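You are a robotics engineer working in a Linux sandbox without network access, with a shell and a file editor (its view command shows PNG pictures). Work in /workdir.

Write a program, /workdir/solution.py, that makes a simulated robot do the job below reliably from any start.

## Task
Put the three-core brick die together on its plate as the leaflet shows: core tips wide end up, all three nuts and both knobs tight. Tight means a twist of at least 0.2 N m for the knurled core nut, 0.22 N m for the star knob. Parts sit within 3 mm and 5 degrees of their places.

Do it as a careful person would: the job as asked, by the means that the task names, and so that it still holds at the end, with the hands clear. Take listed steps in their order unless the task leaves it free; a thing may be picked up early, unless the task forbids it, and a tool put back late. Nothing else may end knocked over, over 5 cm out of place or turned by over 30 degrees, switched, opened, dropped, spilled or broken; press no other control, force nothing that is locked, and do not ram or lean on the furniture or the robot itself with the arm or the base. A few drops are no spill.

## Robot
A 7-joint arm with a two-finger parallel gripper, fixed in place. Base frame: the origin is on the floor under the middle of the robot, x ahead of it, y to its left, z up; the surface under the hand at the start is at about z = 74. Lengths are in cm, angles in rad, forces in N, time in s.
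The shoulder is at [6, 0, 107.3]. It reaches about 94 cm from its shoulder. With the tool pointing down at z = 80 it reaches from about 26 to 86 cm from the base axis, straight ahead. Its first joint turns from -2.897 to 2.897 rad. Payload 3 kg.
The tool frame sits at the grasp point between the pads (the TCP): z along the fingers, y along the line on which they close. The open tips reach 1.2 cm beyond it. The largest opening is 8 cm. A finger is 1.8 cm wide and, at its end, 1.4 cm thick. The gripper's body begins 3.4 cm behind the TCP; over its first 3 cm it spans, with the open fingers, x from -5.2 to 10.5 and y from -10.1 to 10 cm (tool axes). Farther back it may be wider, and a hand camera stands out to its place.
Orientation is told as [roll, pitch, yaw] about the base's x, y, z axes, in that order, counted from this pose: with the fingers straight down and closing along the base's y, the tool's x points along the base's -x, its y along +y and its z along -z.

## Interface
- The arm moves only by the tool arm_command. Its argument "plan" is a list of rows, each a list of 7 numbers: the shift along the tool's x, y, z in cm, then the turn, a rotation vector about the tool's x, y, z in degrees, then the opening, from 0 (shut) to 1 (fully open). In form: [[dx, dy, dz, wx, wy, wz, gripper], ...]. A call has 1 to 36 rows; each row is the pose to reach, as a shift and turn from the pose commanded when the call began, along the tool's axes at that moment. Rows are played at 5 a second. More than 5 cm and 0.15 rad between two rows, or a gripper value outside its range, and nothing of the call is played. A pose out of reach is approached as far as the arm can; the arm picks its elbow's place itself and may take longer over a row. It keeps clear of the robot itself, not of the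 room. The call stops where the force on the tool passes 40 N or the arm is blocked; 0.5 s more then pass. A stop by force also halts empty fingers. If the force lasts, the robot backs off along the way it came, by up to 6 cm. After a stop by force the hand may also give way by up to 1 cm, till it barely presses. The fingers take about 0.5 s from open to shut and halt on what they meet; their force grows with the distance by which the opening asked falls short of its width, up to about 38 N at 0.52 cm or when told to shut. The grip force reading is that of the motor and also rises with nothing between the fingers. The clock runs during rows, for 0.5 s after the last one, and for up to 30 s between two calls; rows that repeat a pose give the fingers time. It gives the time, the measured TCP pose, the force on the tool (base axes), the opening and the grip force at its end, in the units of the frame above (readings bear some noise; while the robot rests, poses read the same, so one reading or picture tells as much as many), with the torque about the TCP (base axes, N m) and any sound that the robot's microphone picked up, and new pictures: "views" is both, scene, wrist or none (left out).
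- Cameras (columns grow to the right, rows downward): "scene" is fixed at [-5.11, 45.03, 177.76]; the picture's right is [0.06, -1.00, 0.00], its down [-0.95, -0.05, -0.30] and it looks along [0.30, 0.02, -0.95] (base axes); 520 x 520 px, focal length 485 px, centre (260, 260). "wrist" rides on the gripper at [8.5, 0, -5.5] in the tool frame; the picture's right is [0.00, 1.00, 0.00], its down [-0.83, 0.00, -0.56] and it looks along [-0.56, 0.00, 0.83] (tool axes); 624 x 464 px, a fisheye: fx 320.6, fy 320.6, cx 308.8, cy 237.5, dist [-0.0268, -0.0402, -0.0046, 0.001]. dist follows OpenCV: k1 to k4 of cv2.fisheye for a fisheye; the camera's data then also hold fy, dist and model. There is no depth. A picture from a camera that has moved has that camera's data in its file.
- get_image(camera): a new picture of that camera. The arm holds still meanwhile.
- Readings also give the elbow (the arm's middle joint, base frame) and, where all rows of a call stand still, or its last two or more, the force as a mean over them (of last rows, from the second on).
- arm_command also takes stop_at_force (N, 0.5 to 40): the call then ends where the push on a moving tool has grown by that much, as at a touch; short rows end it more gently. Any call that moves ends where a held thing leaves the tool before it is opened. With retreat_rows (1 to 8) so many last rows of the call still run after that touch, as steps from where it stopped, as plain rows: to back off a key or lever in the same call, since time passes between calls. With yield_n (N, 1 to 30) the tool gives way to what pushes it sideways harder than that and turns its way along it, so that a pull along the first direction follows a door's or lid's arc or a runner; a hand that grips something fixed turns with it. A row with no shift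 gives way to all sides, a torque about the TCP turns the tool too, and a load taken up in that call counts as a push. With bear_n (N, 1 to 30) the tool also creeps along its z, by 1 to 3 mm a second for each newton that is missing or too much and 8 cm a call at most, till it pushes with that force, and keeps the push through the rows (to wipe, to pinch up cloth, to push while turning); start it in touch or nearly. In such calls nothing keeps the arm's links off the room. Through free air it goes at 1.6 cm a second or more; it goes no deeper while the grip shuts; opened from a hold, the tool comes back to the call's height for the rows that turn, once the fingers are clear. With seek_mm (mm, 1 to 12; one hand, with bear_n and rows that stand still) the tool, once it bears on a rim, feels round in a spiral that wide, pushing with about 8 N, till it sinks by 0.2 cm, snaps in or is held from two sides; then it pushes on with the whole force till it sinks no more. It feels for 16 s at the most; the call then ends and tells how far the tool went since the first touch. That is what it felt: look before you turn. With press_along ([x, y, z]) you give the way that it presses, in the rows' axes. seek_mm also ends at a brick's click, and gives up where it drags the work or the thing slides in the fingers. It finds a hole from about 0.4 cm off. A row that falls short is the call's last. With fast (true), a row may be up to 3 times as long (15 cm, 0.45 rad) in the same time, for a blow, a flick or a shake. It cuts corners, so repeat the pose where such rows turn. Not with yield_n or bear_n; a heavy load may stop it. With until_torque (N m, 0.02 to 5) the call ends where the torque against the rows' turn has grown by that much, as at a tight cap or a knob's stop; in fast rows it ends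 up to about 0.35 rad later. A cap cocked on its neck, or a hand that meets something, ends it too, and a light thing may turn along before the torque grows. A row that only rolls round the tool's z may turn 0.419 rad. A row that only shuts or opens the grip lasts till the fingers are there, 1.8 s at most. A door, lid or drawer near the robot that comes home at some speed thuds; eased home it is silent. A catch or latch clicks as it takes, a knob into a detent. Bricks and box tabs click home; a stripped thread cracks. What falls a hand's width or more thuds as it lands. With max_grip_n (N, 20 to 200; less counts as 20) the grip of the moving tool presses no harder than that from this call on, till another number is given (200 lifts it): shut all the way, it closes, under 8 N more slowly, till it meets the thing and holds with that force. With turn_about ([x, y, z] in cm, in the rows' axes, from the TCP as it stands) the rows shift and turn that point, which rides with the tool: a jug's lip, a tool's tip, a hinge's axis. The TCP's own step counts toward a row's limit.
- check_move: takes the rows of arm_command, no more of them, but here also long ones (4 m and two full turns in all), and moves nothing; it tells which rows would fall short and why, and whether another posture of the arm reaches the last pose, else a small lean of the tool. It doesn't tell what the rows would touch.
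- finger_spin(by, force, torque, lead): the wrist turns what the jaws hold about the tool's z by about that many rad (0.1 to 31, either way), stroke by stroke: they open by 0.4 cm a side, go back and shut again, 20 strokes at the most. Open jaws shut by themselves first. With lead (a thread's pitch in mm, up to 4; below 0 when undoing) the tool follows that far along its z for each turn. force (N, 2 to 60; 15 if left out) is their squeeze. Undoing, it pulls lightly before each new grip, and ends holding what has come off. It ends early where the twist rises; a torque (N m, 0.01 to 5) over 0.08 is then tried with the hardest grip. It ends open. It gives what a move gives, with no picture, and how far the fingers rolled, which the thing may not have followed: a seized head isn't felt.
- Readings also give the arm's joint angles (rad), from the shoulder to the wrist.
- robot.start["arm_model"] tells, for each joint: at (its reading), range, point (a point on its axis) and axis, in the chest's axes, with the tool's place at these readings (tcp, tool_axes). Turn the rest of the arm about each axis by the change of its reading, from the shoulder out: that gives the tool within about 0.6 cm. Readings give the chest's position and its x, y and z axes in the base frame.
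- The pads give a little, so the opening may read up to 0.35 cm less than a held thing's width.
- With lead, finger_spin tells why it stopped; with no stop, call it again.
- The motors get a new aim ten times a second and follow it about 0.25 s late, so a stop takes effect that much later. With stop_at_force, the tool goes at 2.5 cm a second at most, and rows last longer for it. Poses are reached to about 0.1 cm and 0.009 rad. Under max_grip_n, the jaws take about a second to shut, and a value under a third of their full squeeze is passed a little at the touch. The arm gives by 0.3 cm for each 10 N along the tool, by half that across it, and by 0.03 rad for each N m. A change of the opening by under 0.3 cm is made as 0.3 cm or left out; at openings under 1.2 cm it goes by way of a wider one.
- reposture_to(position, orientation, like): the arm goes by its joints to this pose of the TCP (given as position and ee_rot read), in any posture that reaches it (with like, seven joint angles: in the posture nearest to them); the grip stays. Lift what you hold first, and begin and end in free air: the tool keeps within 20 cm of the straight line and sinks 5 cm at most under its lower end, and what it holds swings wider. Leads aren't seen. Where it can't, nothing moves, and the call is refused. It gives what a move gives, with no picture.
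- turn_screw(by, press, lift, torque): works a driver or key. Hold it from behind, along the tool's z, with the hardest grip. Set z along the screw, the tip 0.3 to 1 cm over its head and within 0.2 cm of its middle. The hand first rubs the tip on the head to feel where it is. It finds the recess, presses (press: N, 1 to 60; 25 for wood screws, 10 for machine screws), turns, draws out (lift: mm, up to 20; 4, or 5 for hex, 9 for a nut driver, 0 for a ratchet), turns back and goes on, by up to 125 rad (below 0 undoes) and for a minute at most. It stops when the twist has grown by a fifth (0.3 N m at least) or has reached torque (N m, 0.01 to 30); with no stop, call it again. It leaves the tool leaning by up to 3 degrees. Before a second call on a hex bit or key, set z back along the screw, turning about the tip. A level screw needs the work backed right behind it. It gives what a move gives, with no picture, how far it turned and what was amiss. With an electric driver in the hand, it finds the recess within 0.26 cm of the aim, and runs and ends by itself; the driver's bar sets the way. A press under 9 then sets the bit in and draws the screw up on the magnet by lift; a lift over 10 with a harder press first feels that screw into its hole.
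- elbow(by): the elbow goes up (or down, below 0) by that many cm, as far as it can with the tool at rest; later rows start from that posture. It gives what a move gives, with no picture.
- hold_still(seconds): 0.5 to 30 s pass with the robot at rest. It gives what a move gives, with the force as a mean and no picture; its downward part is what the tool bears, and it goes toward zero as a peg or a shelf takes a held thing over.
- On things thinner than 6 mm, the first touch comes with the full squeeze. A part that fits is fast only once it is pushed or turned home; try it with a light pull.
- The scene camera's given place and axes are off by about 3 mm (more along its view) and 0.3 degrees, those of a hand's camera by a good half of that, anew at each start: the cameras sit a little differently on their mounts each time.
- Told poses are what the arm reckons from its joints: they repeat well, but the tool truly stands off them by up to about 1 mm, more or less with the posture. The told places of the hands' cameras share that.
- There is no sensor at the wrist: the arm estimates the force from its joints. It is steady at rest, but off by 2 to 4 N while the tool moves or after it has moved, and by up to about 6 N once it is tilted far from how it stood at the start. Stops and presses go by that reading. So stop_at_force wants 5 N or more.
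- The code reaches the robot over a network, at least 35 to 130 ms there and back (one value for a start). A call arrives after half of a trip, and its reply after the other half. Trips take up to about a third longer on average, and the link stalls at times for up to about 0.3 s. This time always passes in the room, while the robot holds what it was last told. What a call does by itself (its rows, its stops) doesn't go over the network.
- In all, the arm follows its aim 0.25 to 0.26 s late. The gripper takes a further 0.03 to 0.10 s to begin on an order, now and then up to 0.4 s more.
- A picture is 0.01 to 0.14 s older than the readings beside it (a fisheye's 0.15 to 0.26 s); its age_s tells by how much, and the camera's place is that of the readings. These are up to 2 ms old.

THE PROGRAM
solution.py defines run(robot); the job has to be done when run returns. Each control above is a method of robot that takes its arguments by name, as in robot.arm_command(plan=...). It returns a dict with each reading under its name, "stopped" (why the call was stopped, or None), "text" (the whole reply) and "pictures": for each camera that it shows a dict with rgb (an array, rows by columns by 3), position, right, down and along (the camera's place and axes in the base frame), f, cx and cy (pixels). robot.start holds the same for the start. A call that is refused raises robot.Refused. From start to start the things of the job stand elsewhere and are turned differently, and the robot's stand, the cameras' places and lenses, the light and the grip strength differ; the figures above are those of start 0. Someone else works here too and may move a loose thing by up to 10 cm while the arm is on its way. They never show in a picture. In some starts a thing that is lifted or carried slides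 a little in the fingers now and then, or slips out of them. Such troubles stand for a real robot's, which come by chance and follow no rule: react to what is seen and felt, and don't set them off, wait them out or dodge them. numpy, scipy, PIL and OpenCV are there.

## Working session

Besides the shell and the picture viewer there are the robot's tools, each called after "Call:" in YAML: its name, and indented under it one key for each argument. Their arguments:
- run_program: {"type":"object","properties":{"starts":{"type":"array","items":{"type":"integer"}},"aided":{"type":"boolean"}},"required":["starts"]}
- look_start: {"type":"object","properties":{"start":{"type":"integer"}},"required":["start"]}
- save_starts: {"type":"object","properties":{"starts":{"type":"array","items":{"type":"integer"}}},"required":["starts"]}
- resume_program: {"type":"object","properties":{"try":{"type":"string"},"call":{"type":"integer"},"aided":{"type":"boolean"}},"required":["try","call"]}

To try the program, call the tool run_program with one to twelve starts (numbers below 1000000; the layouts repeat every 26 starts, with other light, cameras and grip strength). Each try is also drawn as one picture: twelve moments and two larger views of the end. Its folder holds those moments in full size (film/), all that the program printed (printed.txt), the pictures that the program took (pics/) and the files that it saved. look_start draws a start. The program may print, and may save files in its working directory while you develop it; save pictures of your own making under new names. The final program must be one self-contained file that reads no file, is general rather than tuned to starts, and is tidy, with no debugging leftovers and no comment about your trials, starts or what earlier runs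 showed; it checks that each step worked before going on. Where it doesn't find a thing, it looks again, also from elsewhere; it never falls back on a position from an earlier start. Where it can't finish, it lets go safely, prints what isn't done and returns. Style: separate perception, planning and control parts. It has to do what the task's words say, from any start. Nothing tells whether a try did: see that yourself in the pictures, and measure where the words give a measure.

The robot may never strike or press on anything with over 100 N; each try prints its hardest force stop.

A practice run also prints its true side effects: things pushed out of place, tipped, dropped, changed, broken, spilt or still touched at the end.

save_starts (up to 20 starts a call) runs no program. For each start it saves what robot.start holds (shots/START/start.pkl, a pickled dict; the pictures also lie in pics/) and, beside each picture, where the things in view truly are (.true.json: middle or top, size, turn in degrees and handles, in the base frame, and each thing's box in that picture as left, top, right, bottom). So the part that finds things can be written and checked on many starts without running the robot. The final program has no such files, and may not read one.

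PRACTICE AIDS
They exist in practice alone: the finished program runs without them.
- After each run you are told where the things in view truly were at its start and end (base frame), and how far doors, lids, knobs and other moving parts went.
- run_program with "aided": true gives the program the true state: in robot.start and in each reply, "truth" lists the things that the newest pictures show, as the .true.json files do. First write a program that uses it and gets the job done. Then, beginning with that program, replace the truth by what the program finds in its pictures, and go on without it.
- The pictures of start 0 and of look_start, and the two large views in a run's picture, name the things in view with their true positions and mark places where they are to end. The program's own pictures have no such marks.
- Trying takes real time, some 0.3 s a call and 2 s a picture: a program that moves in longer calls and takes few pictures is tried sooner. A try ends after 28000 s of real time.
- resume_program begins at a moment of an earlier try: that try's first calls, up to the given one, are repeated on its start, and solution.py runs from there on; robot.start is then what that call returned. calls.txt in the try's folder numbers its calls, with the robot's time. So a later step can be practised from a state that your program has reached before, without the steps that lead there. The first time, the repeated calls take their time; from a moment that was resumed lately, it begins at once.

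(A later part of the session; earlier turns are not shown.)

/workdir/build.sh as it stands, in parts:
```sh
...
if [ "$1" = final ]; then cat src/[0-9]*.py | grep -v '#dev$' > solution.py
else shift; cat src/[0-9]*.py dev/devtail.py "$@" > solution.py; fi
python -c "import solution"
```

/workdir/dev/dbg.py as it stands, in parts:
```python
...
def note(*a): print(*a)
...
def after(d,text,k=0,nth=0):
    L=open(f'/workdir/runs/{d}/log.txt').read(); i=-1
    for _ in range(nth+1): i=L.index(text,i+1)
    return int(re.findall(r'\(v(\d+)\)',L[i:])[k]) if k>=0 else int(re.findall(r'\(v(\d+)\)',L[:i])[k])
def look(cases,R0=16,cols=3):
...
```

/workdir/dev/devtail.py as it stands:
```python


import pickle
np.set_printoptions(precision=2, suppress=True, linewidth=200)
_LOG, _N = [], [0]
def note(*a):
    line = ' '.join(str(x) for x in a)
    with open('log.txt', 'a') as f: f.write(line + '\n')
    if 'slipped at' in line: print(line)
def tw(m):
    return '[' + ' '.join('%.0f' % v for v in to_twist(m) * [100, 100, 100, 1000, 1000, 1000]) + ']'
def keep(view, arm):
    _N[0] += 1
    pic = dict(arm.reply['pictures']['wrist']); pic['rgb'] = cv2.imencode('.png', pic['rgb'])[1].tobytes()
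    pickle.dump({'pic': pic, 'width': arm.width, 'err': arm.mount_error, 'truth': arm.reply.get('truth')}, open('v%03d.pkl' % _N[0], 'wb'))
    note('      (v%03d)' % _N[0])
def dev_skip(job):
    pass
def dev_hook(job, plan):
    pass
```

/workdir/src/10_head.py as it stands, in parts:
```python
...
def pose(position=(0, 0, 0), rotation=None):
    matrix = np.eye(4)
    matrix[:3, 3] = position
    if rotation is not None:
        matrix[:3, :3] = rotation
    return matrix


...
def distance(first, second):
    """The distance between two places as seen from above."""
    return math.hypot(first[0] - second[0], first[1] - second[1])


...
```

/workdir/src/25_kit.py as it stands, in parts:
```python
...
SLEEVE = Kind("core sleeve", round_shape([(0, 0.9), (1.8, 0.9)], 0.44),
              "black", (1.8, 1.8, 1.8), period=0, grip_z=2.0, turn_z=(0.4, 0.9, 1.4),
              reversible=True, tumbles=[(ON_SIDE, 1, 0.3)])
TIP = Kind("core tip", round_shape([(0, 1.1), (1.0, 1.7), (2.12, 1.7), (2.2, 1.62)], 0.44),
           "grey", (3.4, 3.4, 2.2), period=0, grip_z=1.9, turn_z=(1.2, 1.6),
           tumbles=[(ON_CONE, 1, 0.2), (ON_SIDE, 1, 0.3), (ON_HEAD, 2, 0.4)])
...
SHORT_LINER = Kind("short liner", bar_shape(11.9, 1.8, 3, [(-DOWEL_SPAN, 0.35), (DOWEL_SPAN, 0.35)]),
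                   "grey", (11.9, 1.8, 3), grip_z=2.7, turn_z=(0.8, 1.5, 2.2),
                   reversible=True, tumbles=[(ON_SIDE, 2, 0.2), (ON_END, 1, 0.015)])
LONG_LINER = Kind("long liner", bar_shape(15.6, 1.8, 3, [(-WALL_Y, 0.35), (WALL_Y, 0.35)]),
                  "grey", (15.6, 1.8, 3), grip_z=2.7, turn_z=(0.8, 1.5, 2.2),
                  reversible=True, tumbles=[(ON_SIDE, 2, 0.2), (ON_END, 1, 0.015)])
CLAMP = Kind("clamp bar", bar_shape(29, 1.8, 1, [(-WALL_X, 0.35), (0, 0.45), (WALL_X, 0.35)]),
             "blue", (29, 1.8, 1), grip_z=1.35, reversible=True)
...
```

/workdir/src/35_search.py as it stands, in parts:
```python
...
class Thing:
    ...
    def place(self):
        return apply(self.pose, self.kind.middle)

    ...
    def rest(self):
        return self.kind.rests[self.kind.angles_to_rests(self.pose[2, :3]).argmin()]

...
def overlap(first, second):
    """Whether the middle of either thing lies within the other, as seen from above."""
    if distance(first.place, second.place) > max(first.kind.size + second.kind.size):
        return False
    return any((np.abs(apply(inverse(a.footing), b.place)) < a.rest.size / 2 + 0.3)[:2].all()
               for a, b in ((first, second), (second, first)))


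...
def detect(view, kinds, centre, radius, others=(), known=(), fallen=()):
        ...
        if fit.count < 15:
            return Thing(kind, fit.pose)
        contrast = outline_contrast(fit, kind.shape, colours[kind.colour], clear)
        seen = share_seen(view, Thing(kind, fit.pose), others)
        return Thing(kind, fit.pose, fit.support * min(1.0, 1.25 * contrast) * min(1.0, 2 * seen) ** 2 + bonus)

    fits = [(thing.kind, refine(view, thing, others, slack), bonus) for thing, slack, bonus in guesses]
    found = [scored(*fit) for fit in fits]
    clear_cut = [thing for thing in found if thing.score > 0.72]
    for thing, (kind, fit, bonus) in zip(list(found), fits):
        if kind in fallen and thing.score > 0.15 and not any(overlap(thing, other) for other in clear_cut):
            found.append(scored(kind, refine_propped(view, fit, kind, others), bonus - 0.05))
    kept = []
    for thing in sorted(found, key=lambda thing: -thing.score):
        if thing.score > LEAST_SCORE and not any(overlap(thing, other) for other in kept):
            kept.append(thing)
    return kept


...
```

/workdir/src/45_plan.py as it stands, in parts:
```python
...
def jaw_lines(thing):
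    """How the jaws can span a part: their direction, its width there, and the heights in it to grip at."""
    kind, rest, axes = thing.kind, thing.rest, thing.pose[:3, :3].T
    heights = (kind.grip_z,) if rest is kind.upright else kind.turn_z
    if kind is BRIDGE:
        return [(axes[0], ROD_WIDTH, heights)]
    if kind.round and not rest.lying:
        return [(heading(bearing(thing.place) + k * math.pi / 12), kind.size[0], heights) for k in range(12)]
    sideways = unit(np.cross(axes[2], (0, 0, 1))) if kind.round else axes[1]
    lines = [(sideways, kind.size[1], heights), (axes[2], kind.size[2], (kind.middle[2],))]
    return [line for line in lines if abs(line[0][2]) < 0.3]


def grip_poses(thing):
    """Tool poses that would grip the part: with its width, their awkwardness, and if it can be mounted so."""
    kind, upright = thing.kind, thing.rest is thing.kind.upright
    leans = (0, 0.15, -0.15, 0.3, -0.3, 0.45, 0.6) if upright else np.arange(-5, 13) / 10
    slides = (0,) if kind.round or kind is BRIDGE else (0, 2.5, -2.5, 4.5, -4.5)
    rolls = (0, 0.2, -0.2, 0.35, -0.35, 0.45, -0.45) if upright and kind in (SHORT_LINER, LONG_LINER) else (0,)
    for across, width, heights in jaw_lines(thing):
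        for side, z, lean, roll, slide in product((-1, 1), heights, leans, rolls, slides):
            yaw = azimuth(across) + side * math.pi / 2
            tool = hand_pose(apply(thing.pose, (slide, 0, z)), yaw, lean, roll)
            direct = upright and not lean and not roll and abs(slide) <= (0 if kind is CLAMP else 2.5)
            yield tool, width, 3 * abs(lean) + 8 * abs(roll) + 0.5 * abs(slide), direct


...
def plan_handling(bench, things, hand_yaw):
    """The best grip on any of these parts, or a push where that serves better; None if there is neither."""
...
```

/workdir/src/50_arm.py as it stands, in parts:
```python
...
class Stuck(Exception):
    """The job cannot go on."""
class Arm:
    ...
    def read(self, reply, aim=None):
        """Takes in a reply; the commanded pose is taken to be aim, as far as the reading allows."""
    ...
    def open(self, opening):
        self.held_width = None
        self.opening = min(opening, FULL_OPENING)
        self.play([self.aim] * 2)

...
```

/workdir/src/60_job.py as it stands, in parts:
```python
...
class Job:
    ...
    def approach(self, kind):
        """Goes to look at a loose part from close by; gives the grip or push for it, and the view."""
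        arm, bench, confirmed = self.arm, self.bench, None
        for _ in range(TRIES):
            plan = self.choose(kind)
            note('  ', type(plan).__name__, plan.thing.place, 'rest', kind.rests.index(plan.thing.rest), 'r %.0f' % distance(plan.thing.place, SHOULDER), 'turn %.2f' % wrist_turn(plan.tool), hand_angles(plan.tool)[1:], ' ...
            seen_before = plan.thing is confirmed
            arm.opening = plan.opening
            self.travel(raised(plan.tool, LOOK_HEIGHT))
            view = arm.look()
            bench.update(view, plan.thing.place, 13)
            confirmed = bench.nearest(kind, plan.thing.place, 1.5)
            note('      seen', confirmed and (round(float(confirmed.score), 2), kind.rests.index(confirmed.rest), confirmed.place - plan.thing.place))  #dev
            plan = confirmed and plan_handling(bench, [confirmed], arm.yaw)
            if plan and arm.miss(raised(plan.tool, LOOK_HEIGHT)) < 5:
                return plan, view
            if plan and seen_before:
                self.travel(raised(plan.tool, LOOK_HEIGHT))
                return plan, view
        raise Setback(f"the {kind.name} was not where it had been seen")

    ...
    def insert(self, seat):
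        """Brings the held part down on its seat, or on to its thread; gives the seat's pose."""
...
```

View /workdir/tmp/a.png

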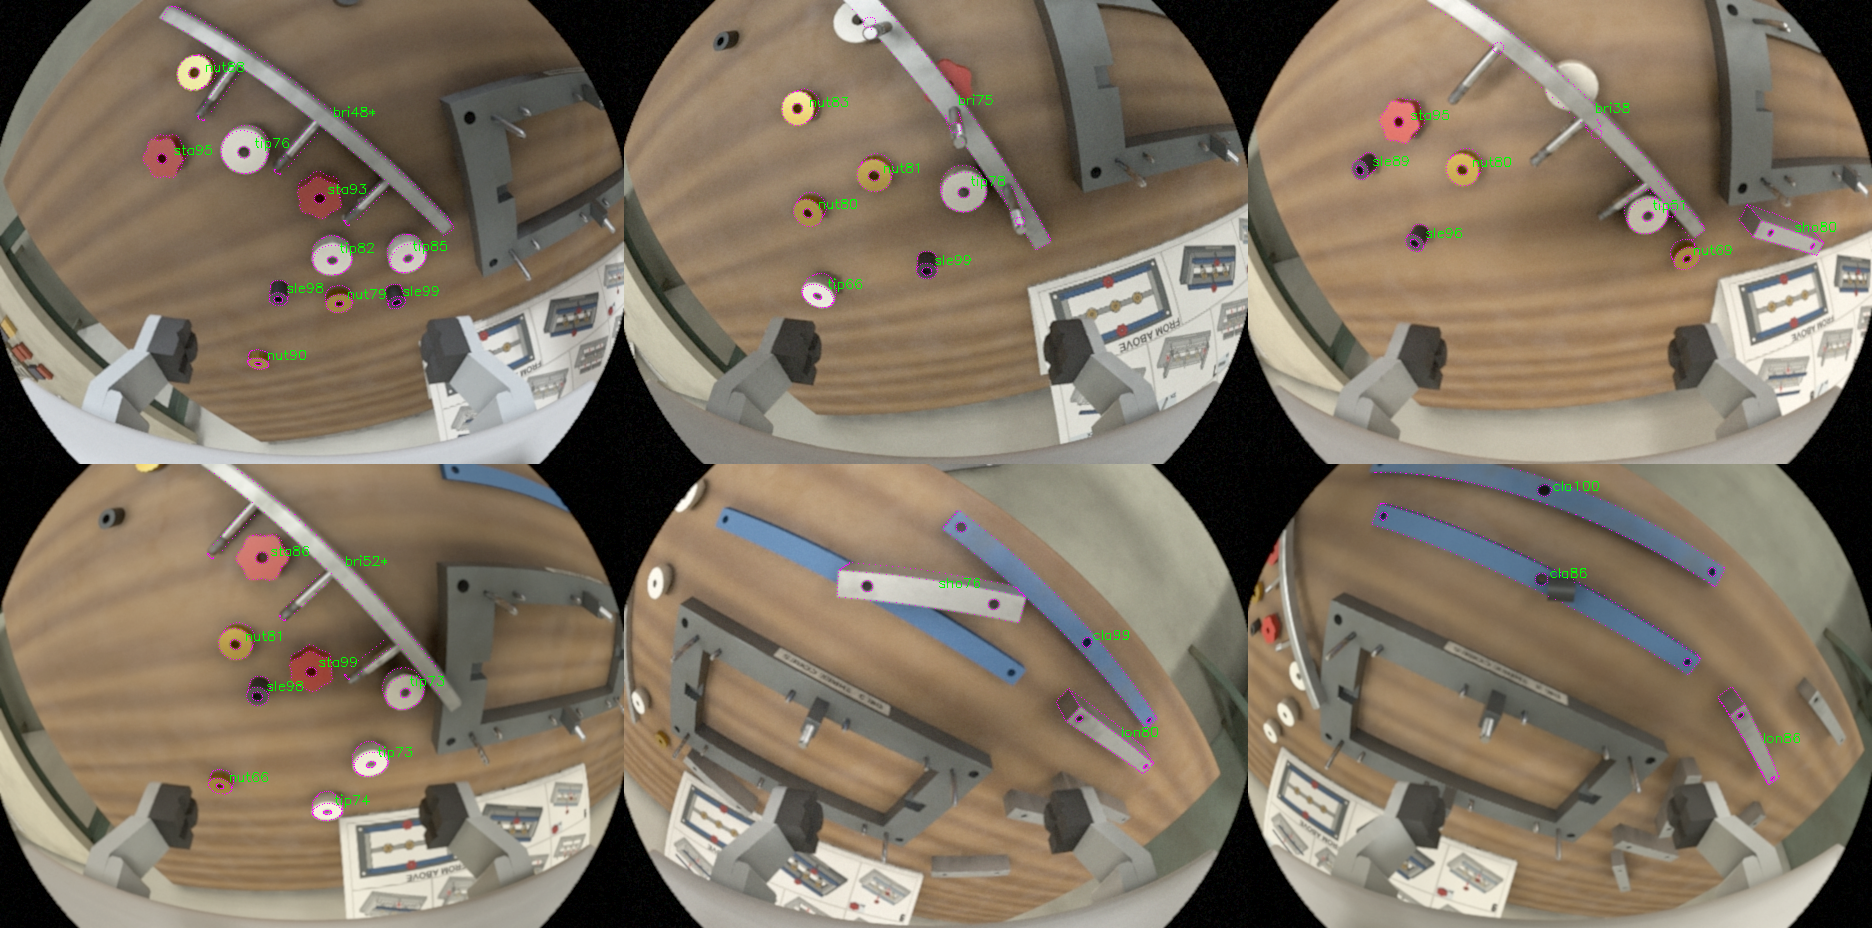

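```bash
cd /workdir; python - <<'E'
s=open('src/35_search.py').read()
s=s.replace('''    """Whether the middle of either thing lies within the other, as seen from above."""
    if distance(first.place, second.place) > max(first.kind.size + second.kind.size):
        return False
''','''    """Whether the middle of either thing lies within the other, unless it is on top of it."""
    if distance(first.place, second.place) > max(first.kind.size + second.kind.size) \\
            or abs(first.place[2] - second.place[2]) > (first.rest.size[2] + second.rest.size[2]) / 2 - 0.4:
        return False
''')
s=s.replace('''    clear_cut = [thing for thing in found if thing.score > 0.72]
    for thing, (kind, fit, bonus) in zip(list(found), fits):
        if kind in fallen and thing.score > 0.15 and not any(overlap(thing, other) for other in clear_cut):
''','''    for thing, (kind, fit, bonus) in zip(list(found), fits):
        rivals = [other for other in found if other.score > 0.72 and other.kind.colour == kind.colour]
        if kind in fallen and thing.score > 0.15 and not any(overlap(thing, rival) for rival in rivals):
''')
open('src/35_search.py','w').write(s)
s=open('src/45_plan.py').read()
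s=s.replace("    return [line for line in lines if abs(line[0][2]) < 0.3]","    return [line for line in lines if abs(line[0][2]) < (0.3 if kind.round else 0.72)]")
s=s.replace("            direct = upright and not lean and not roll and abs(slide) <= (0 if kind is CLAMP else 2.5)","            direct = level and not lean and not roll and abs(slide) <= (0 if kind is CLAMP else 2.5)")
s=s.replace("    kind, upright = thing.kind, thing.rest is thing.kind.upright\n","    kind, upright, level = thing.kind, thing.rest is thing.kind.upright, thing.pose[2, 2] > 0.999\n")
s=s.replace("    leans = (0, 0.15, -0.15, 0.3, -0.3, 0.45, 0.6) if upright","    leans = (0, 0.15, -0.15, 0.3, -0.3, 0.45, 0.6) if upright")
open('src/45_plan.py','w').write(s)
s=open('src/60_job.py').read()
s=s.replace('''            plan = confirmed and plan_handling(bench, [confirmed], arm.yaw)
''','''            if confirmed is None:
                bench.failures.append(plan.tool)
            plan = confirmed and plan_handling(bench, [confirmed], arm.yaw)
''')
open('src/60_job.py','w').write(s)
s=open('dev/devtail.py').read()
s=s.replace("    note('      (v%03d)' % _N[0])\n","    note('      (v%03d)' % _N[0])\n    if _N[0] > 230: raise Stuck('dev cap')\n")
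open('dev/devtail.py','w').write(s)
E
./build.sh dev; python - <<'E'
import sys; sys.path.insert(0,'/workdir/dev')
from dbg import *
look([('014_start14',after('014_start14','slipped',0,1),[SLEEVE]),('012_start1',26,[SLEEVE]),('012_start4',8,[SLEEVE,TIP]),('012_start2',7,[SHORT_LINER,LONG_LINER])],20)
E
```

```text
014_start14 42 7s [('sleeve', 1, 0.78, 75.8, 0.05)]
012_start1 26 5s [('sleeve', 1, 0.84, 74.9, 0.06)]
012_start4 8 15s [('sleeve', 0, 0.98, 74.9, 0.28), ('sleeve', 1, 0.92, 74.9, 0.38), ('re tip', 0, 0.75, 75.1, 0.26), ('re tip', 0, 0.74, 75.1, 0.18), ('re tip', 0, 0.74, 75.1, 0.19)]
012_start2 7 11s [(' liner', 0, 0.85, 75.5, 0.15), (' liner', 0, 0.85, 75.5, 0.19), (' liner', 0, 0.81, 75.5, 0.15), (' liner', 0, 0.75, 75.5, 0.16), (' liner', 0, 0.73, 75.4, 0.14), (' liner', 0, 0.41, 75.5, 31.72)]
```

Call:
run_program:
  starts: [27,28,30,42]
  aided: true

```text
start 27: the program ran to its end; ended at 2372 s after 646 calls; force stops 6, the hardest at 40 N; side effects: none; picture: runs/015_start27/film.png
truly, at the start (base frame, cm): core bridge middle [22.6, 41.0, 77.1], turned -48.0 degrees; core sleeve middle [30.8, 18.6, 74.9], turned 113.0 degrees; core tip middle [42.1, 24.6, 75.1], turned -76.0 degrees; core sleeve middle [56.3, 28.0, 74.9], turned -169.0 degrees; core tip middle [52.7, 36.9, 75.1], turned 98.0 degrees; core sleeve middle [66.1, 10.1, 74.9], turned -30.0 degrees; core tip middle [61.7, 36.1, 75.1], turned 114.0 degrees; short liner middle [8.9, 78.8, 75.5], turned 20.0 degrees; short liner middle [2.7, 47.1, 75.5], turned -59.0 degrees; short liner middle [37.6, 65.8, 75.5], turned -19.0 degrees; short liner middle [23.0, 72.6, 75.5], turned 103.0 degrees; long liner middle [5.5, 58.7, 75.5], turned -37.0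 degrees; clamp bar middle [17.8, 30.0, 74.5], turned -52.0 degrees; long liner middle [12.0, 64.9, 75.5], turned -82.0 degrees; clamp bar middle [23.8, 32.7, 74.5], turned -46.0 degrees; knurled core nut middle [60.7, 16.8, 74.6], turned 116.0 degrees
truly, at the end (base frame, cm): core bridge middle [34.4, 48.6, 78.0], turned -45.0 degrees; core sleeve middle [39.6, 43.6, 77.0], turned 67.0 degrees; core tip middle [29.3, 53.8, 79.0], turned -79.0 degrees; core sleeve middle [29.4, 53.8, 77.0], turned -166.0 degrees; core tip middle [39.5, 43.6, 79.0], turned 166.0 degrees; core sleeve middle [34.5, 48.7, 77.0], turned -30.0 degrees; core tip middle [34.5, 48.6, 79.0], turned 115.0 degrees; short liner middle [8.9, 78.8, 75.5], turned 20.0 degrees; short liner middle [2.7, 47.1, 75.5], turned -59.0 degrees; short liner middle [37.6, 65.8, 75.5], turned -19.0 degrees; short liner middle [23.0, 72.6, 75.5], turned 103.0 degrees; long liner middle [5.5, 58.7, 75.5], turned -37.0 degrees; clamp bar middle [17.8, 30.0, 74.5], turned -52.0 degrees; long liner middle [12.0, 64.9, 75.5], turned -82.0 degrees; clamp bar middle [23.8, 32.7, 74.5], turned -46.0 degrees; knurled core nut middle [34.4, 48.6, 80.8], turned 72.0 degrees
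Trying again at the core sleeve: the part slipped out of the fingers.
   slipped at 107.8 [30.58 23.16 79.37] plate frame [ 15.27 -20.65   5.37]
Trying again at the core sleeve: the core sleeve could not be gripped upright.
Trying again at the core sleeve: the core sleeve could not be gripped upright.
Trying again at the core nut: the core nut did not become tight.
Trying again at the core nut: the core nut did not go on to its seat.
Trying again at the core nut: the core nut did not go on to its seat.
Trying again at the core nut: the core nut did not go on to its seat.
Trying again at the core nut: the core nut did not go on to its seat.
Trying again at the core nut: the core nut did not go on to its seat.
Trying again at the core nut: the core nut did not go on to its seat.
Trying again at the core nut: the core nut did not go on to its seat.
Stopped: the core nut could not be mounted. Not mounted: core nut, core nut, short liner, short liner, short liner, short liner, long liner, long liner, clamp bar, clamp bar, star knob, star knob.

start 28: the program ran to its end; ended at 1873 s after 427 calls; force stops 0; side effects: none; picture: runs/015_start28/film.png
truly, at the start (base frame, cm): core bridge middle [34.9, 35.7, 77.1], turned -44.0 degrees; core sleeve middle [67.3, 43.4, 74.9], turned -175.0 degrees; core tip middle [59.8, 21.9, 75.1], turned -15.0 degrees; core sleeve middle [55.8, 27.3, 74.9], turned 40.0 degrees; core tip middle [69.2, 24.9, 75.1], turned 85.0 degrees; core sleeve middle [62.0, 50.9, 74.9], turned 10.0 degrees; core tip middle [85.6, 29.2, 75.1], turned -46.0 degrees; short liner middle [26.7, 62.2, 75.5], turned -49.0 degrees; short liner middle [35.2, 70.7, 75.5], turned 140.0 degrees; short liner middle [18.5, 61.8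, 75.5], turned -56.0 degrees; short liner middle [24.9, 82.1, 75.5], turned 80.0 degrees; long liner middle [12.5, 49.6, 75.5], turned -29.0 degrees; clamp bar middle [28.9, 27.8, 74.5], turned -47.0 degrees; long liner middle [16.8, 54.4, 75.5], turned -48.0 degrees; clamp bar middle [31.8, 32.5, 74.5], turned -41.0 degrees; knurled core nut middle [49.4, 23.5, 74.6], turned 56.0 degrees
truly, at the end (base frame, cm): core bridge middle [45.0, 45.1, 78.0], turned -45.0 degrees; core sleeve middle [45.0, 45.1, 77.0], turned -176.0 degrees; core tip middle [45.0, 45.1, 79.0], turned -17.0 degrees; core sleeve middle [50.1, 40.0, 77.0], turned 119.0 degrees; core tip middle [39.9, 50.2, 79.0], turned 79.0 degrees; core sleeve middle [39.9, 50.2, 77.0], turned 7.0 degrees; core tip middle [50.1, 40.0, 79.0], turned -175.0 degrees; short liner middle [26.7, 62.2, 75.5], turned -49.0 degrees; short liner middle [35.2, 70.7, 75.5], turned 140.0 degrees; short liner middle [18.5, 61.8, 75.5], turned -56.0 degrees; short liner middle [24.9, 82.1, 75.5], turned 80.0 degrees; long liner middle [12.5, 49.6, 75.5], turned -29.0 degrees; clamp bar middle [28.9, 27.8, 74.5], turned -47.0 degrees; long liner middle [16.8, 54.4, 75.5], turned -48.0 degrees; clamp bar middle [31.8, 32.5, 74.5], turned -41.0 degrees; knurled core nut middle [39.9, 50.2, 80.8], turned 34.0 degrees
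Trying again at the core nut: the core nut did not become tight.
Trying again at the core nut: the core nut did not go on to its seat.
Trying again at the core nut: the core nut did not go on to its seat.
Trying again at the core nut: the core nut did not go on to its seat.
Trying again at the core nut: the core nut did not go on to its seat.
Trying again at the core nut: the core nut did not go on to its seat.
Trying again at the core nut: the core nut did not go on to its seat.
Trying again at the core nut: the core nut did not go on to its seat.
Stopped: the core nut could not be mounted. Not mounted: core nut, core nut, short liner, short liner, short liner, short liner, long liner, long liner, clamp bar, clamp bar, star knob, star knob.

start 30: the program ran to its end; ended at 1667 s after 342 calls; force stops 0; side effects: none; picture: runs/015_start30/film.png
truly, at the start (base frame, cm): core bridge middle [29.1, 36.1, 77.1], turned -48.0 degrees; core sleeve middle [65.3, 34.3, 74.9], turned 8.0 degrees; core tip middle [51.9, 13.9, 75.1], turned -134.0 degrees; core sleeve middle [47.4, 52.3, 74.9], turned -90.0 degrees; core tip middle [57.9, 30.9, 75.1], turned 128.0 degrees; core sleeve middle [79.5, 26.4, 74.9], turned -150.0 degrees; core tip middle [65.7, 28.2, 75.1], turned -41.0 degrees; short liner middle [20.9, 68.8, 75.5], turned 143.0 degrees; short liner middle [17.3, 62.2, 75.5], turned -19.0 degrees; short liner middle [26.5, 70.2, 75.5], turned 137.0 degrees; short liner middle [29.6, 78.6, 75.5], turned -79.0 degrees; long liner middle [-2.0, 60.5, 75.5], turned 133.0 degrees; clamp bar middle [20.8, 29.7, 74.5], turned 131.0 degrees; long liner middle [9.3, 57.3, 75.5], turned -53.0 degrees; clamp bar middle [24.0, 33.8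, 74.5], turned -46.0 degrees; knurled core nut middle [41.5, 13.5, 74.6], turned -112.0 degrees
truly, at the end (base frame, cm): core bridge middle [38.0, 45.0, 78.0], turned -45.0 degrees; core sleeve middle [33.0, 50.1, 77.0], turned 4.0 degrees; core tip middle [33.0, 50.1, 79.0], turned -146.0 degrees; core sleeve middle [43.1, 39.9, 77.0], turned -105.0 degrees; core tip middle [43.1, 39.8, 79.0], turned 113.0 degrees; core sleeve middle [38.1, 45.0, 77.0], turned -147.0 degrees; core tip middle [38.1, 45.0, 79.0], turned -38.0 degrees; short liner middle [38.2, 54.6, 77.7], turned 135.0 degrees; short liner middle [47.6, 45.2, 77.7], turned -45.0 degrees; short liner middle [37.9, 35.4, 77.7], turned 135.0 degrees; short liner middle [28.5, 44.9, 77.7], turned -45.0 degrees; long liner middle [47.6, 35.4, 77.7], turned 45.0 degrees; clamp bar middle [42.9, 49.8, 79.7], turned 135.0 degrees; long liner middle [28.4, 54.7, 77.7], turned -135.0 degrees; clamp bar middle [33.1, 40.1, 79.7], turned -45.0 degrees; knurled core nut middle [33.0, 50.1, 80.8], turned -104.0 degrees
The die is assembled, with its nuts and knobs tight.

start 42: the program ran to its end; ended at 1376 s after 344 calls; force stops 3, the hardest at 40 N; side effects: none; picture: runs/015_start42/film.png
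truly, at the start (base frame, cm): core bridge middle [38.4, 34.1, 77.1], turned -48.0 degrees; core sleeve middle [66.4, 29.0, 74.9], turned 14.0 degrees; core tip middle [50.5, 10.2, 75.1], turned 72.0 degrees; core sleeve middle [70.9, 38.4, 74.9], turned 132.0 degrees; core tip middle [61.7, 24.3, 75.1], turned 59.0 degrees; core sleeve middle [64.0, 19.0, 74.9], turned 159.0 degrees; core tip middle [65.4, 35.5, 75.1], turned 120.0 degrees; short liner middle [25.5, 80.8, 75.5], turned 53.0 degrees; short liner middle [19.4, 66.3, 75.5], turned -55.0 degrees; short liner middle [28.2, 65.7, 75.5], turned 132.0 degrees; short liner middle [39.9, 78.5, 75.5], turned -95.0 degrees; long liner middle [5.1, 60.3, 75.5], turned 17.0 degrees; clamp bar middle [22.4, 34.1, 74.5], turned -47.0 degrees; long liner middle [22.2, 52.2, 75.5], turned -125.0 degrees; clamp bar middle [31.9, 33.2, 74.5], turned -40.0 degrees; knurled core nut middle [43.5, 17.9, 74.6], turned 101.0 degrees
truly, at the end (base frame, cm): core bridge middle [45.0, 45.1, 78.0], turned -45.0 degrees; core sleeve middle [40.0, 50.3, 77.0], turned 12.0 degrees; core tip middle [39.9, 50.2, 79.0], turned 69.0 degrees; core sleeve middle [50.1, 40.1, 77.0], turned 134.0 degrees; core tip middle [45.1, 45.2, 79.0], turned 60.0 degrees; core tip middle [50.1, 40.1, 79.0], turned 169.0 degrees; short liner middle [25.5, 80.8, 75.5], turned 53.0 degrees; short liner middle [19.4, 66.3, 75.5], turned -55.0 degrees; short liner middle [28.2, 65.7, 75.5], turned 132.0 degrees; short liner middle [39.9, 78.5, 75.5], turned -95.0 degrees; long liner middle [5.1, 60.3, 75.5], turned 17.0 degrees; clamp bar middle [22.4, 34.1, 74.5], turned -47.0 degrees; long liner middle [22.2, 52.2, 75.5], turned -125.0 degrees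; clamp bar middle [31.9, 33.2, 74.5], turned -40.0 degrees; knurled core nut middle [39.9, 50.2, 80.8], turned 76.0 degrees; knurled core nut middle [80.9, 23.6, 74.6], turned 34.0 degrees
Trying again at the core nut: the core nut did not become tight.
Trying again at the core nut: the core nut did not go on to its seat.
Trying again at the core nut: the core nut did not go on to its seat.
Trying again at the core nut: the core nut did not go on to its seat.
Trying again at the core nut: the core nut did not go on to its seat.
Trying again at the core nut: the core nut did not go on to its seat.
Trying again at the core nut: the core nut did not go on to its seat.
Trying again at the core nut: the fingers did not get down to the core nut.
Stopped: the core nut could not be mounted. Not mounted: core nut, core nut, core nut, short liner, short liner, short liner, short liner, long liner, long liner, clamp bar, clamp bar, star knob, star knob.
```

```bash
cd /workdir; dev/lg.sh 015_start27 015_start28 015_start30 015_start42 | sed 's/\( S\)\{4,\}/ SS../g' | grep -v "^\(bridge\|tip\|sleeve\) t[0-9]*: d-\?0.[01][0-9] s[0-9.]*$" | cut -c1-250; grep -B22 -A6 "did not become tight" runs/015_start28/log.txt | cut -c1-190
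```

```text
== 015_start27
 S S S
bridge t56: SLID(0.32>0.73 [1 1 34 -1 4 -0]) d0.04 s0.74
sleeve t90: !the part slipped out of the fingers SLIP MOVED d0.11 s0.81
sleeve t206: G(rest0,1) G(rest1,1) MOVED G(rest1,1) MOVED G(rest1,2) ASIDE1 SLID(0.00>1.00 [-7 0 13 -0 -3 0]) ASIDE1 G(rest1,2) ASIDE1 ASIDE1 G(rest1,2) ASIDE1 SLID(0.90>1.00 [-8 0 4 -0 -3 0]) ASIDE1 ASIDE1 G(rest1,2) ASIDE1 ASIDE1 G(rest1,2) ASIDE1 
nut t884: d0.02 sp18 sp16 sp11 sp18 sp10(0.36) s0.87
nut t1247: SLID(0.08>0.69 [2 1 -11 0 20 0]) d0.26 f0.12 sp18 sp19 sp16 sp16 sp16 sp16 !the core nut did not become tight d0.57 f0.55 d0.57 F40 f0.54 d0.58 f0.56 !the core nut did not go on to its seat ASIDE0 ASIDE0 d0.60 f0.57 d0.59 f0.65 d0.56 F40 f
== 015_start28
 SS..
sleeve t151: d3.26 f-0.03 s0.82
tip t249: d1.47 f0.08 s0.76
tip t335: G(rest0,1) ASIDE0 ASIDE0 d0.08 s0.70
nut t393: d0.04 sp18 sp16 sp12 sp16 sp8T s0.83
nut t729: d0.05 sp18 sp16 sp13 sp16 sp16 sp16 !the core nut did not become tight G(rest0,1) ASIDE0 SLID(0.38>0.72 [8 -2 2 -1 2 -0]) ASIDE0 d0.63 f0.57 d0.59 f0.62 d0.60 f0.58 !the core nut did not go on to its seat ASIDE0 ASIDE0 d0.62 f0.61 d0.64 f0.
== 015_start30
 SS..
sleeve t101: d3.28 f0.06 s0.77
sleeve t145: SLID(0.08>0.87 [-2 -2 22 1 -2 -0]) d0.04 s0.85
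tip t210: d1.52 f0.06 s0.73
tip t253: d1.47 f0.01 s0.72
nut t335: d0.05 sp18 sp16 sp7T s0.92
nut t542: d0.04 sp18 sp16 sp6T s0.70
nut t737: d-0.00 sp18 sp16 sp4T s1.00
shortL t928: d-0.07 s0.98
shortL t966: d-0.05 s0.98
shortL t1004: d0.01 s0.95
shortL t1039: G(rest0,1) ASIDE0 ASIDE0 d-0.01 s0.98
longL t1097: SLID(0.46>0.79 [-2 -2 32 -0 -0 -0]) d-0.03 s0.90
longL t1139: SLID(0.42>0.73 [7 -3 35 2 -15 -2]) d-0.05 s0.83
clamp bar t1170: SLID(0.40>1.00 [1 -2 26 1 -4 -1]) d-0.05 s0.95
clamp bar t1202: PUSH d0.01 s0.99
star knob t1245: d-0.01 sp18 sp16 sp4T s0.95
star knob t1452: d-0.01 sp18 sp16 sp6T s0.97
== 015_start42
 S S S
tip t194: SLID(0.26>0.95 [1 6 -13 1 5 0]) d1.51 f0.01 s0.71
tip t249: d1.52 f0.06 s0.69
nut t314: SLID(0.50>0.70 [8 5 -8 1 13 0]) d0.06 sp18 sp16 sp16 sp16 sp16 sp11 !the core nut did not become tight d0.61 f0.59 d0.60 f0.61 d0.60 f0.61 !the core nut did not go on to its seat ASIDE0 ASIDE0 d0.62 f0.64 SLID(0.41>0.52 [-3 2 0 0 38 0]) d0.
      stopped: t the wrist rose to the torque asked for [39.96, 50.14, 81.78] [-1.4, -0.1, 0.3] 4.02
      spin 727.1 8.255 5 [39.96, 50.14, 81.78] [0.0, 0.0, -0.269] 4.02 the twist at the wrist rose to the torque asked for
      (v049)
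      plate 0.79 962 [2 -2 -4 0 0 -0]
      sits 0.83 76 [0 2 11 0 0 -0]
core nut [0. 0.] t 729.5
   Grip [62.15 29.43 74.65] rest 0 r 63 turn -0.79 [0. 0.] open 4.85 regrips 0 cost 0.1
      (v050)
      seen (0.94, 0, array([-0.04,  0.07,  0.  ]))
      (v051)
      at part 0.78 0.76 [-3 1 5 0 0 0]
      width 2.54 2.65
      (v052)
      in hand core nut firm 0.80 [0 -1 0 0 0 -0]
      plate 0.78 1007 [1 1 2 -2 1 -0]
      down 0.05 [-2.2, -1.7, 6.7] [0.03 0.05 0.85]
      spin 815.6 17.977 7 [45.05, 44.92, 81.9] [0.002, 0.012, -1.525] 3.94 None
      spin 876.2 15.708 6 [45.04, 44.87, 81.63] [-0.002, 0.009, -1.531] 3.95 None
      spin 939.9 12.566 7 [45.08, 45.0, 81.81] [-0.002, -0.003, -1.545] 4.0 None
      spin 1007.5 15.708 6 [45.15, 44.97, 81.76] [-0.012, 0.0, -1.545] 4.1 None
      spin 1073.7 15.708 6 [45.2, 44.95, 81.7] [-0.009, 0.007, -1.548] 4.1 None
      spin 1140.9 15.708 6 [45.2, 44.96, 81.73] [-0.012, -0.009, -1.552] 4.1 None
SETBACK the core nut did not become tight
      (v053)
   Grip [77.7  37.96 74.65] rest 0 r 81 turn 0.00 [-0.15  0.  ] open 4.85 regrips 1 cost 4.6
      (v054)
      seen (0.81, 0, array([-0.04, -0.02,  0.  ]))
      (v055)
      at part 0.68 0.65 [1 -1 -2 0 -0 -0]
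```

```bash
cd /workdir; ls; ls src dev; wc -l src/*; cat build.sh; cat src/50_arm*
```

```text
build.sh
dev
pics
runs
shots
solution.py
src
start0
tmp
dev:
base.py
cam.py
dbg.py
devtail.py
dims.py
exp1.py
exp2.py
exp3.py
exp3b.py
exp4.py
lg.sh
sheet.py
t1.py
t2.py
t3.py
t4.py
t5.py
t6.py
t7.py
t_col.py
t_detect.py
t_leaf.py
t_nut.py
t_plan.py
t_plan2.py
t_stat.py
t_surv.py
t_surv2.py
tri.py
x5.py
x6.py
x7.py
x8.py
x_probe.py

src:
10_head.py
20_shapes.py
25_kit.py
30_vision.py
35_search.py
40_bench.py
45_plan.py
50_arm.py
60_job.py
  101 src/10_head.py
  224 src/20_shapes.py
   81 src/25_kit.py
  214 src/30_vision.py
  315 src/35_search.py
  111 src/40_bench.py
  301 src/45_plan.py
  125 src/50_arm.py
  390 src/60_job.py
 1862 total
#!/bin/bash
# build.sh dev [extra files] | final
cd /workdir
if [ "$1" = final ]; then cat src/[0-9]*.py | grep -v '#dev$' > solution.py
else shift; cat src/[0-9]*.py dev/devtail.py "$@" > solution.py; fi
python -c "import solution"
# =============================================================================
# Control: the arm
# =============================================================================

AIM_SLACK = np.array([0.06, 0.06, 0.06, 0.005, 0.005, 0.005])
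ROWS_PER_CALL = 36
THREAD_PITCH_MM = 1.25
TORQUE, LEAST_TWIST = 0.4, 0.26


class Setback(Exception):
    """A step went wrong in a way that a fresh look and another try may mend."""


class Slipped(Setback):
    """The part is no longer between the fingers."""


class Askew(Setback):
    """The part has to be put down and gripped afresh."""


class Stuck(Exception):
    """The job cannot go on."""


class Arm:
    """Moves the tool to poses in the base frame, and notices when a held part is lost."""

    def __init__(self, robot):
        self.robot = robot
        self.opening = FULL_OPENING
        self.held_width = None
        self.mount_error = np.zeros(6)
        self.read(robot.start)

    def read(self, reply, aim=None):
        """Takes in a reply; the commanded pose is taken to be aim, as far as the reading allows."""
        rotation = Rotation.from_euler("xyz", reply["ee_rot"]).as_matrix()
        self.tool = pose(reply["position"], rotation @ TOOL_DOWN)
        self.width = reply["gripper_width"]
        self.last_joint = reply["joint angles"][-1]
        self.aim = self.tool
        if aim is not None and not reply["stopped"]:
            gap = to_twist(inverse(self.tool) @ aim)
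            self.aim = self.tool @ from_twist(gap.clip(-AIM_SLACK, AIM_SLACK))
        self.reply = reply  #dev
        if reply["stopped"]: note('      stopped:', reply["stopped"][11:75], reply['position'], reply['ft_force'], self.width)  #dev
        if self.held_width and self.width < 0.5 * self.held_width:
            self.held_width = None
            raise Slipped("the part slipped out of the fingers")
        return reply

    @property
    def yaw(self):
        return hand_angles(self.tool)[0]

    @property
    def wrist_turn(self):
        return wrap(wrist_turn(self.tool) + self.last_joint) - self.last_joint

    def play(self, poses, **options):
        twists = [to_twist(inverse(self.aim) @ p) for p in poses]
        share = self.opening / FULL_OPENING
        plan = [[*t[:3].tolist(), *np.degrees(t[3:]).tolist(), float(share)] for t in twists]
        return self.read(self.robot.arm_command(plan=plan, **options), poses[-1])

    def move(self, poses, step, **options):
        """Goes through the poses in straight lines; tells whether nothing stopped the arm."""
        rows, last = [], self.aim
        for goal in poses:
            twist = to_twist(inverse(last) @ goal)
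            size = max(np.linalg.norm(twist[:3]) / step, np.linalg.norm(twist[3:]) / 0.145)
            count = max(1, math.ceil(size))
            rows += [last @ from_twist(twist * (k + 1) / count) for k in range(count)]
            last = goal
        while rows:
            turns = [np.linalg.norm(to_twist(inverse(self.aim) @ row)[3:]) for row in rows[:ROWS_PER_CALL]]
            count = next((k for k, angle in enumerate(turns) if angle > 2.9), len(turns))
            if self.play(rows[:count], **options)["stopped"]:
                self.play([self.aim] * 2)
                return False
            rows = rows[count:]
        return True

    def miss(self, goal):
        """How far the tool is from a pose, a turn counting by its sweep at 10 cm."""
        gap = to_twist(inverse(self.tool) @ goal)
        return max(np.linalg.norm(gap[:3]), 10 * np.linalg.norm(gap[3:]))

    def rise(self, height):
        return self.move([raised(self.aim, min(height, 1.0)), raised(self.aim, height)], 2.0)

    def open(self, opening):
        self.held_width = None
        self.opening = min(opening, FULL_OPENING)
        self.play([self.aim] * 2)

    def shut(self):
        self.opening = 0.0
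        self.play([self.aim] * 3)
        self.held_width = self.width

    def feel_in(self):
        """Presses the held part on and feels round until it sinks."""
        self.play([self.aim] * 3, bear_n=12, seek_mm=4)
        self.aim = self.tool

    def screw(self):
        """Screws on what is between the jaws and ends open; tells whether it has become tight."""
        self.held_width = None
        reply = self.read(self.robot.finger_spin(by=31, force=20, torque=TORQUE, lead=THREAD_PITCH_MM))
        self.opening = min(self.width, FULL_OPENING)
        note('      spin', reply['time'], reply['fingers rolled'], reply['strokes'], reply['position'], reply['ee_rot'], self.width, reply['stopped'])  #dev
        reason = reply["stopped"] or ""
        twist = re.search(r"(\d+\.\d+) N m", reason)
        return float(twist.group(1)) >= LEAST_TWIST if twist else "rose to the torque" in reason

    def look(self):
        reply = self.play([self.aim] * 2, views="wrist")
        view = View(reply["pictures"]["wrist"], self.width, self.mount_error)
        keep(view, self)  #dev
        return view
```

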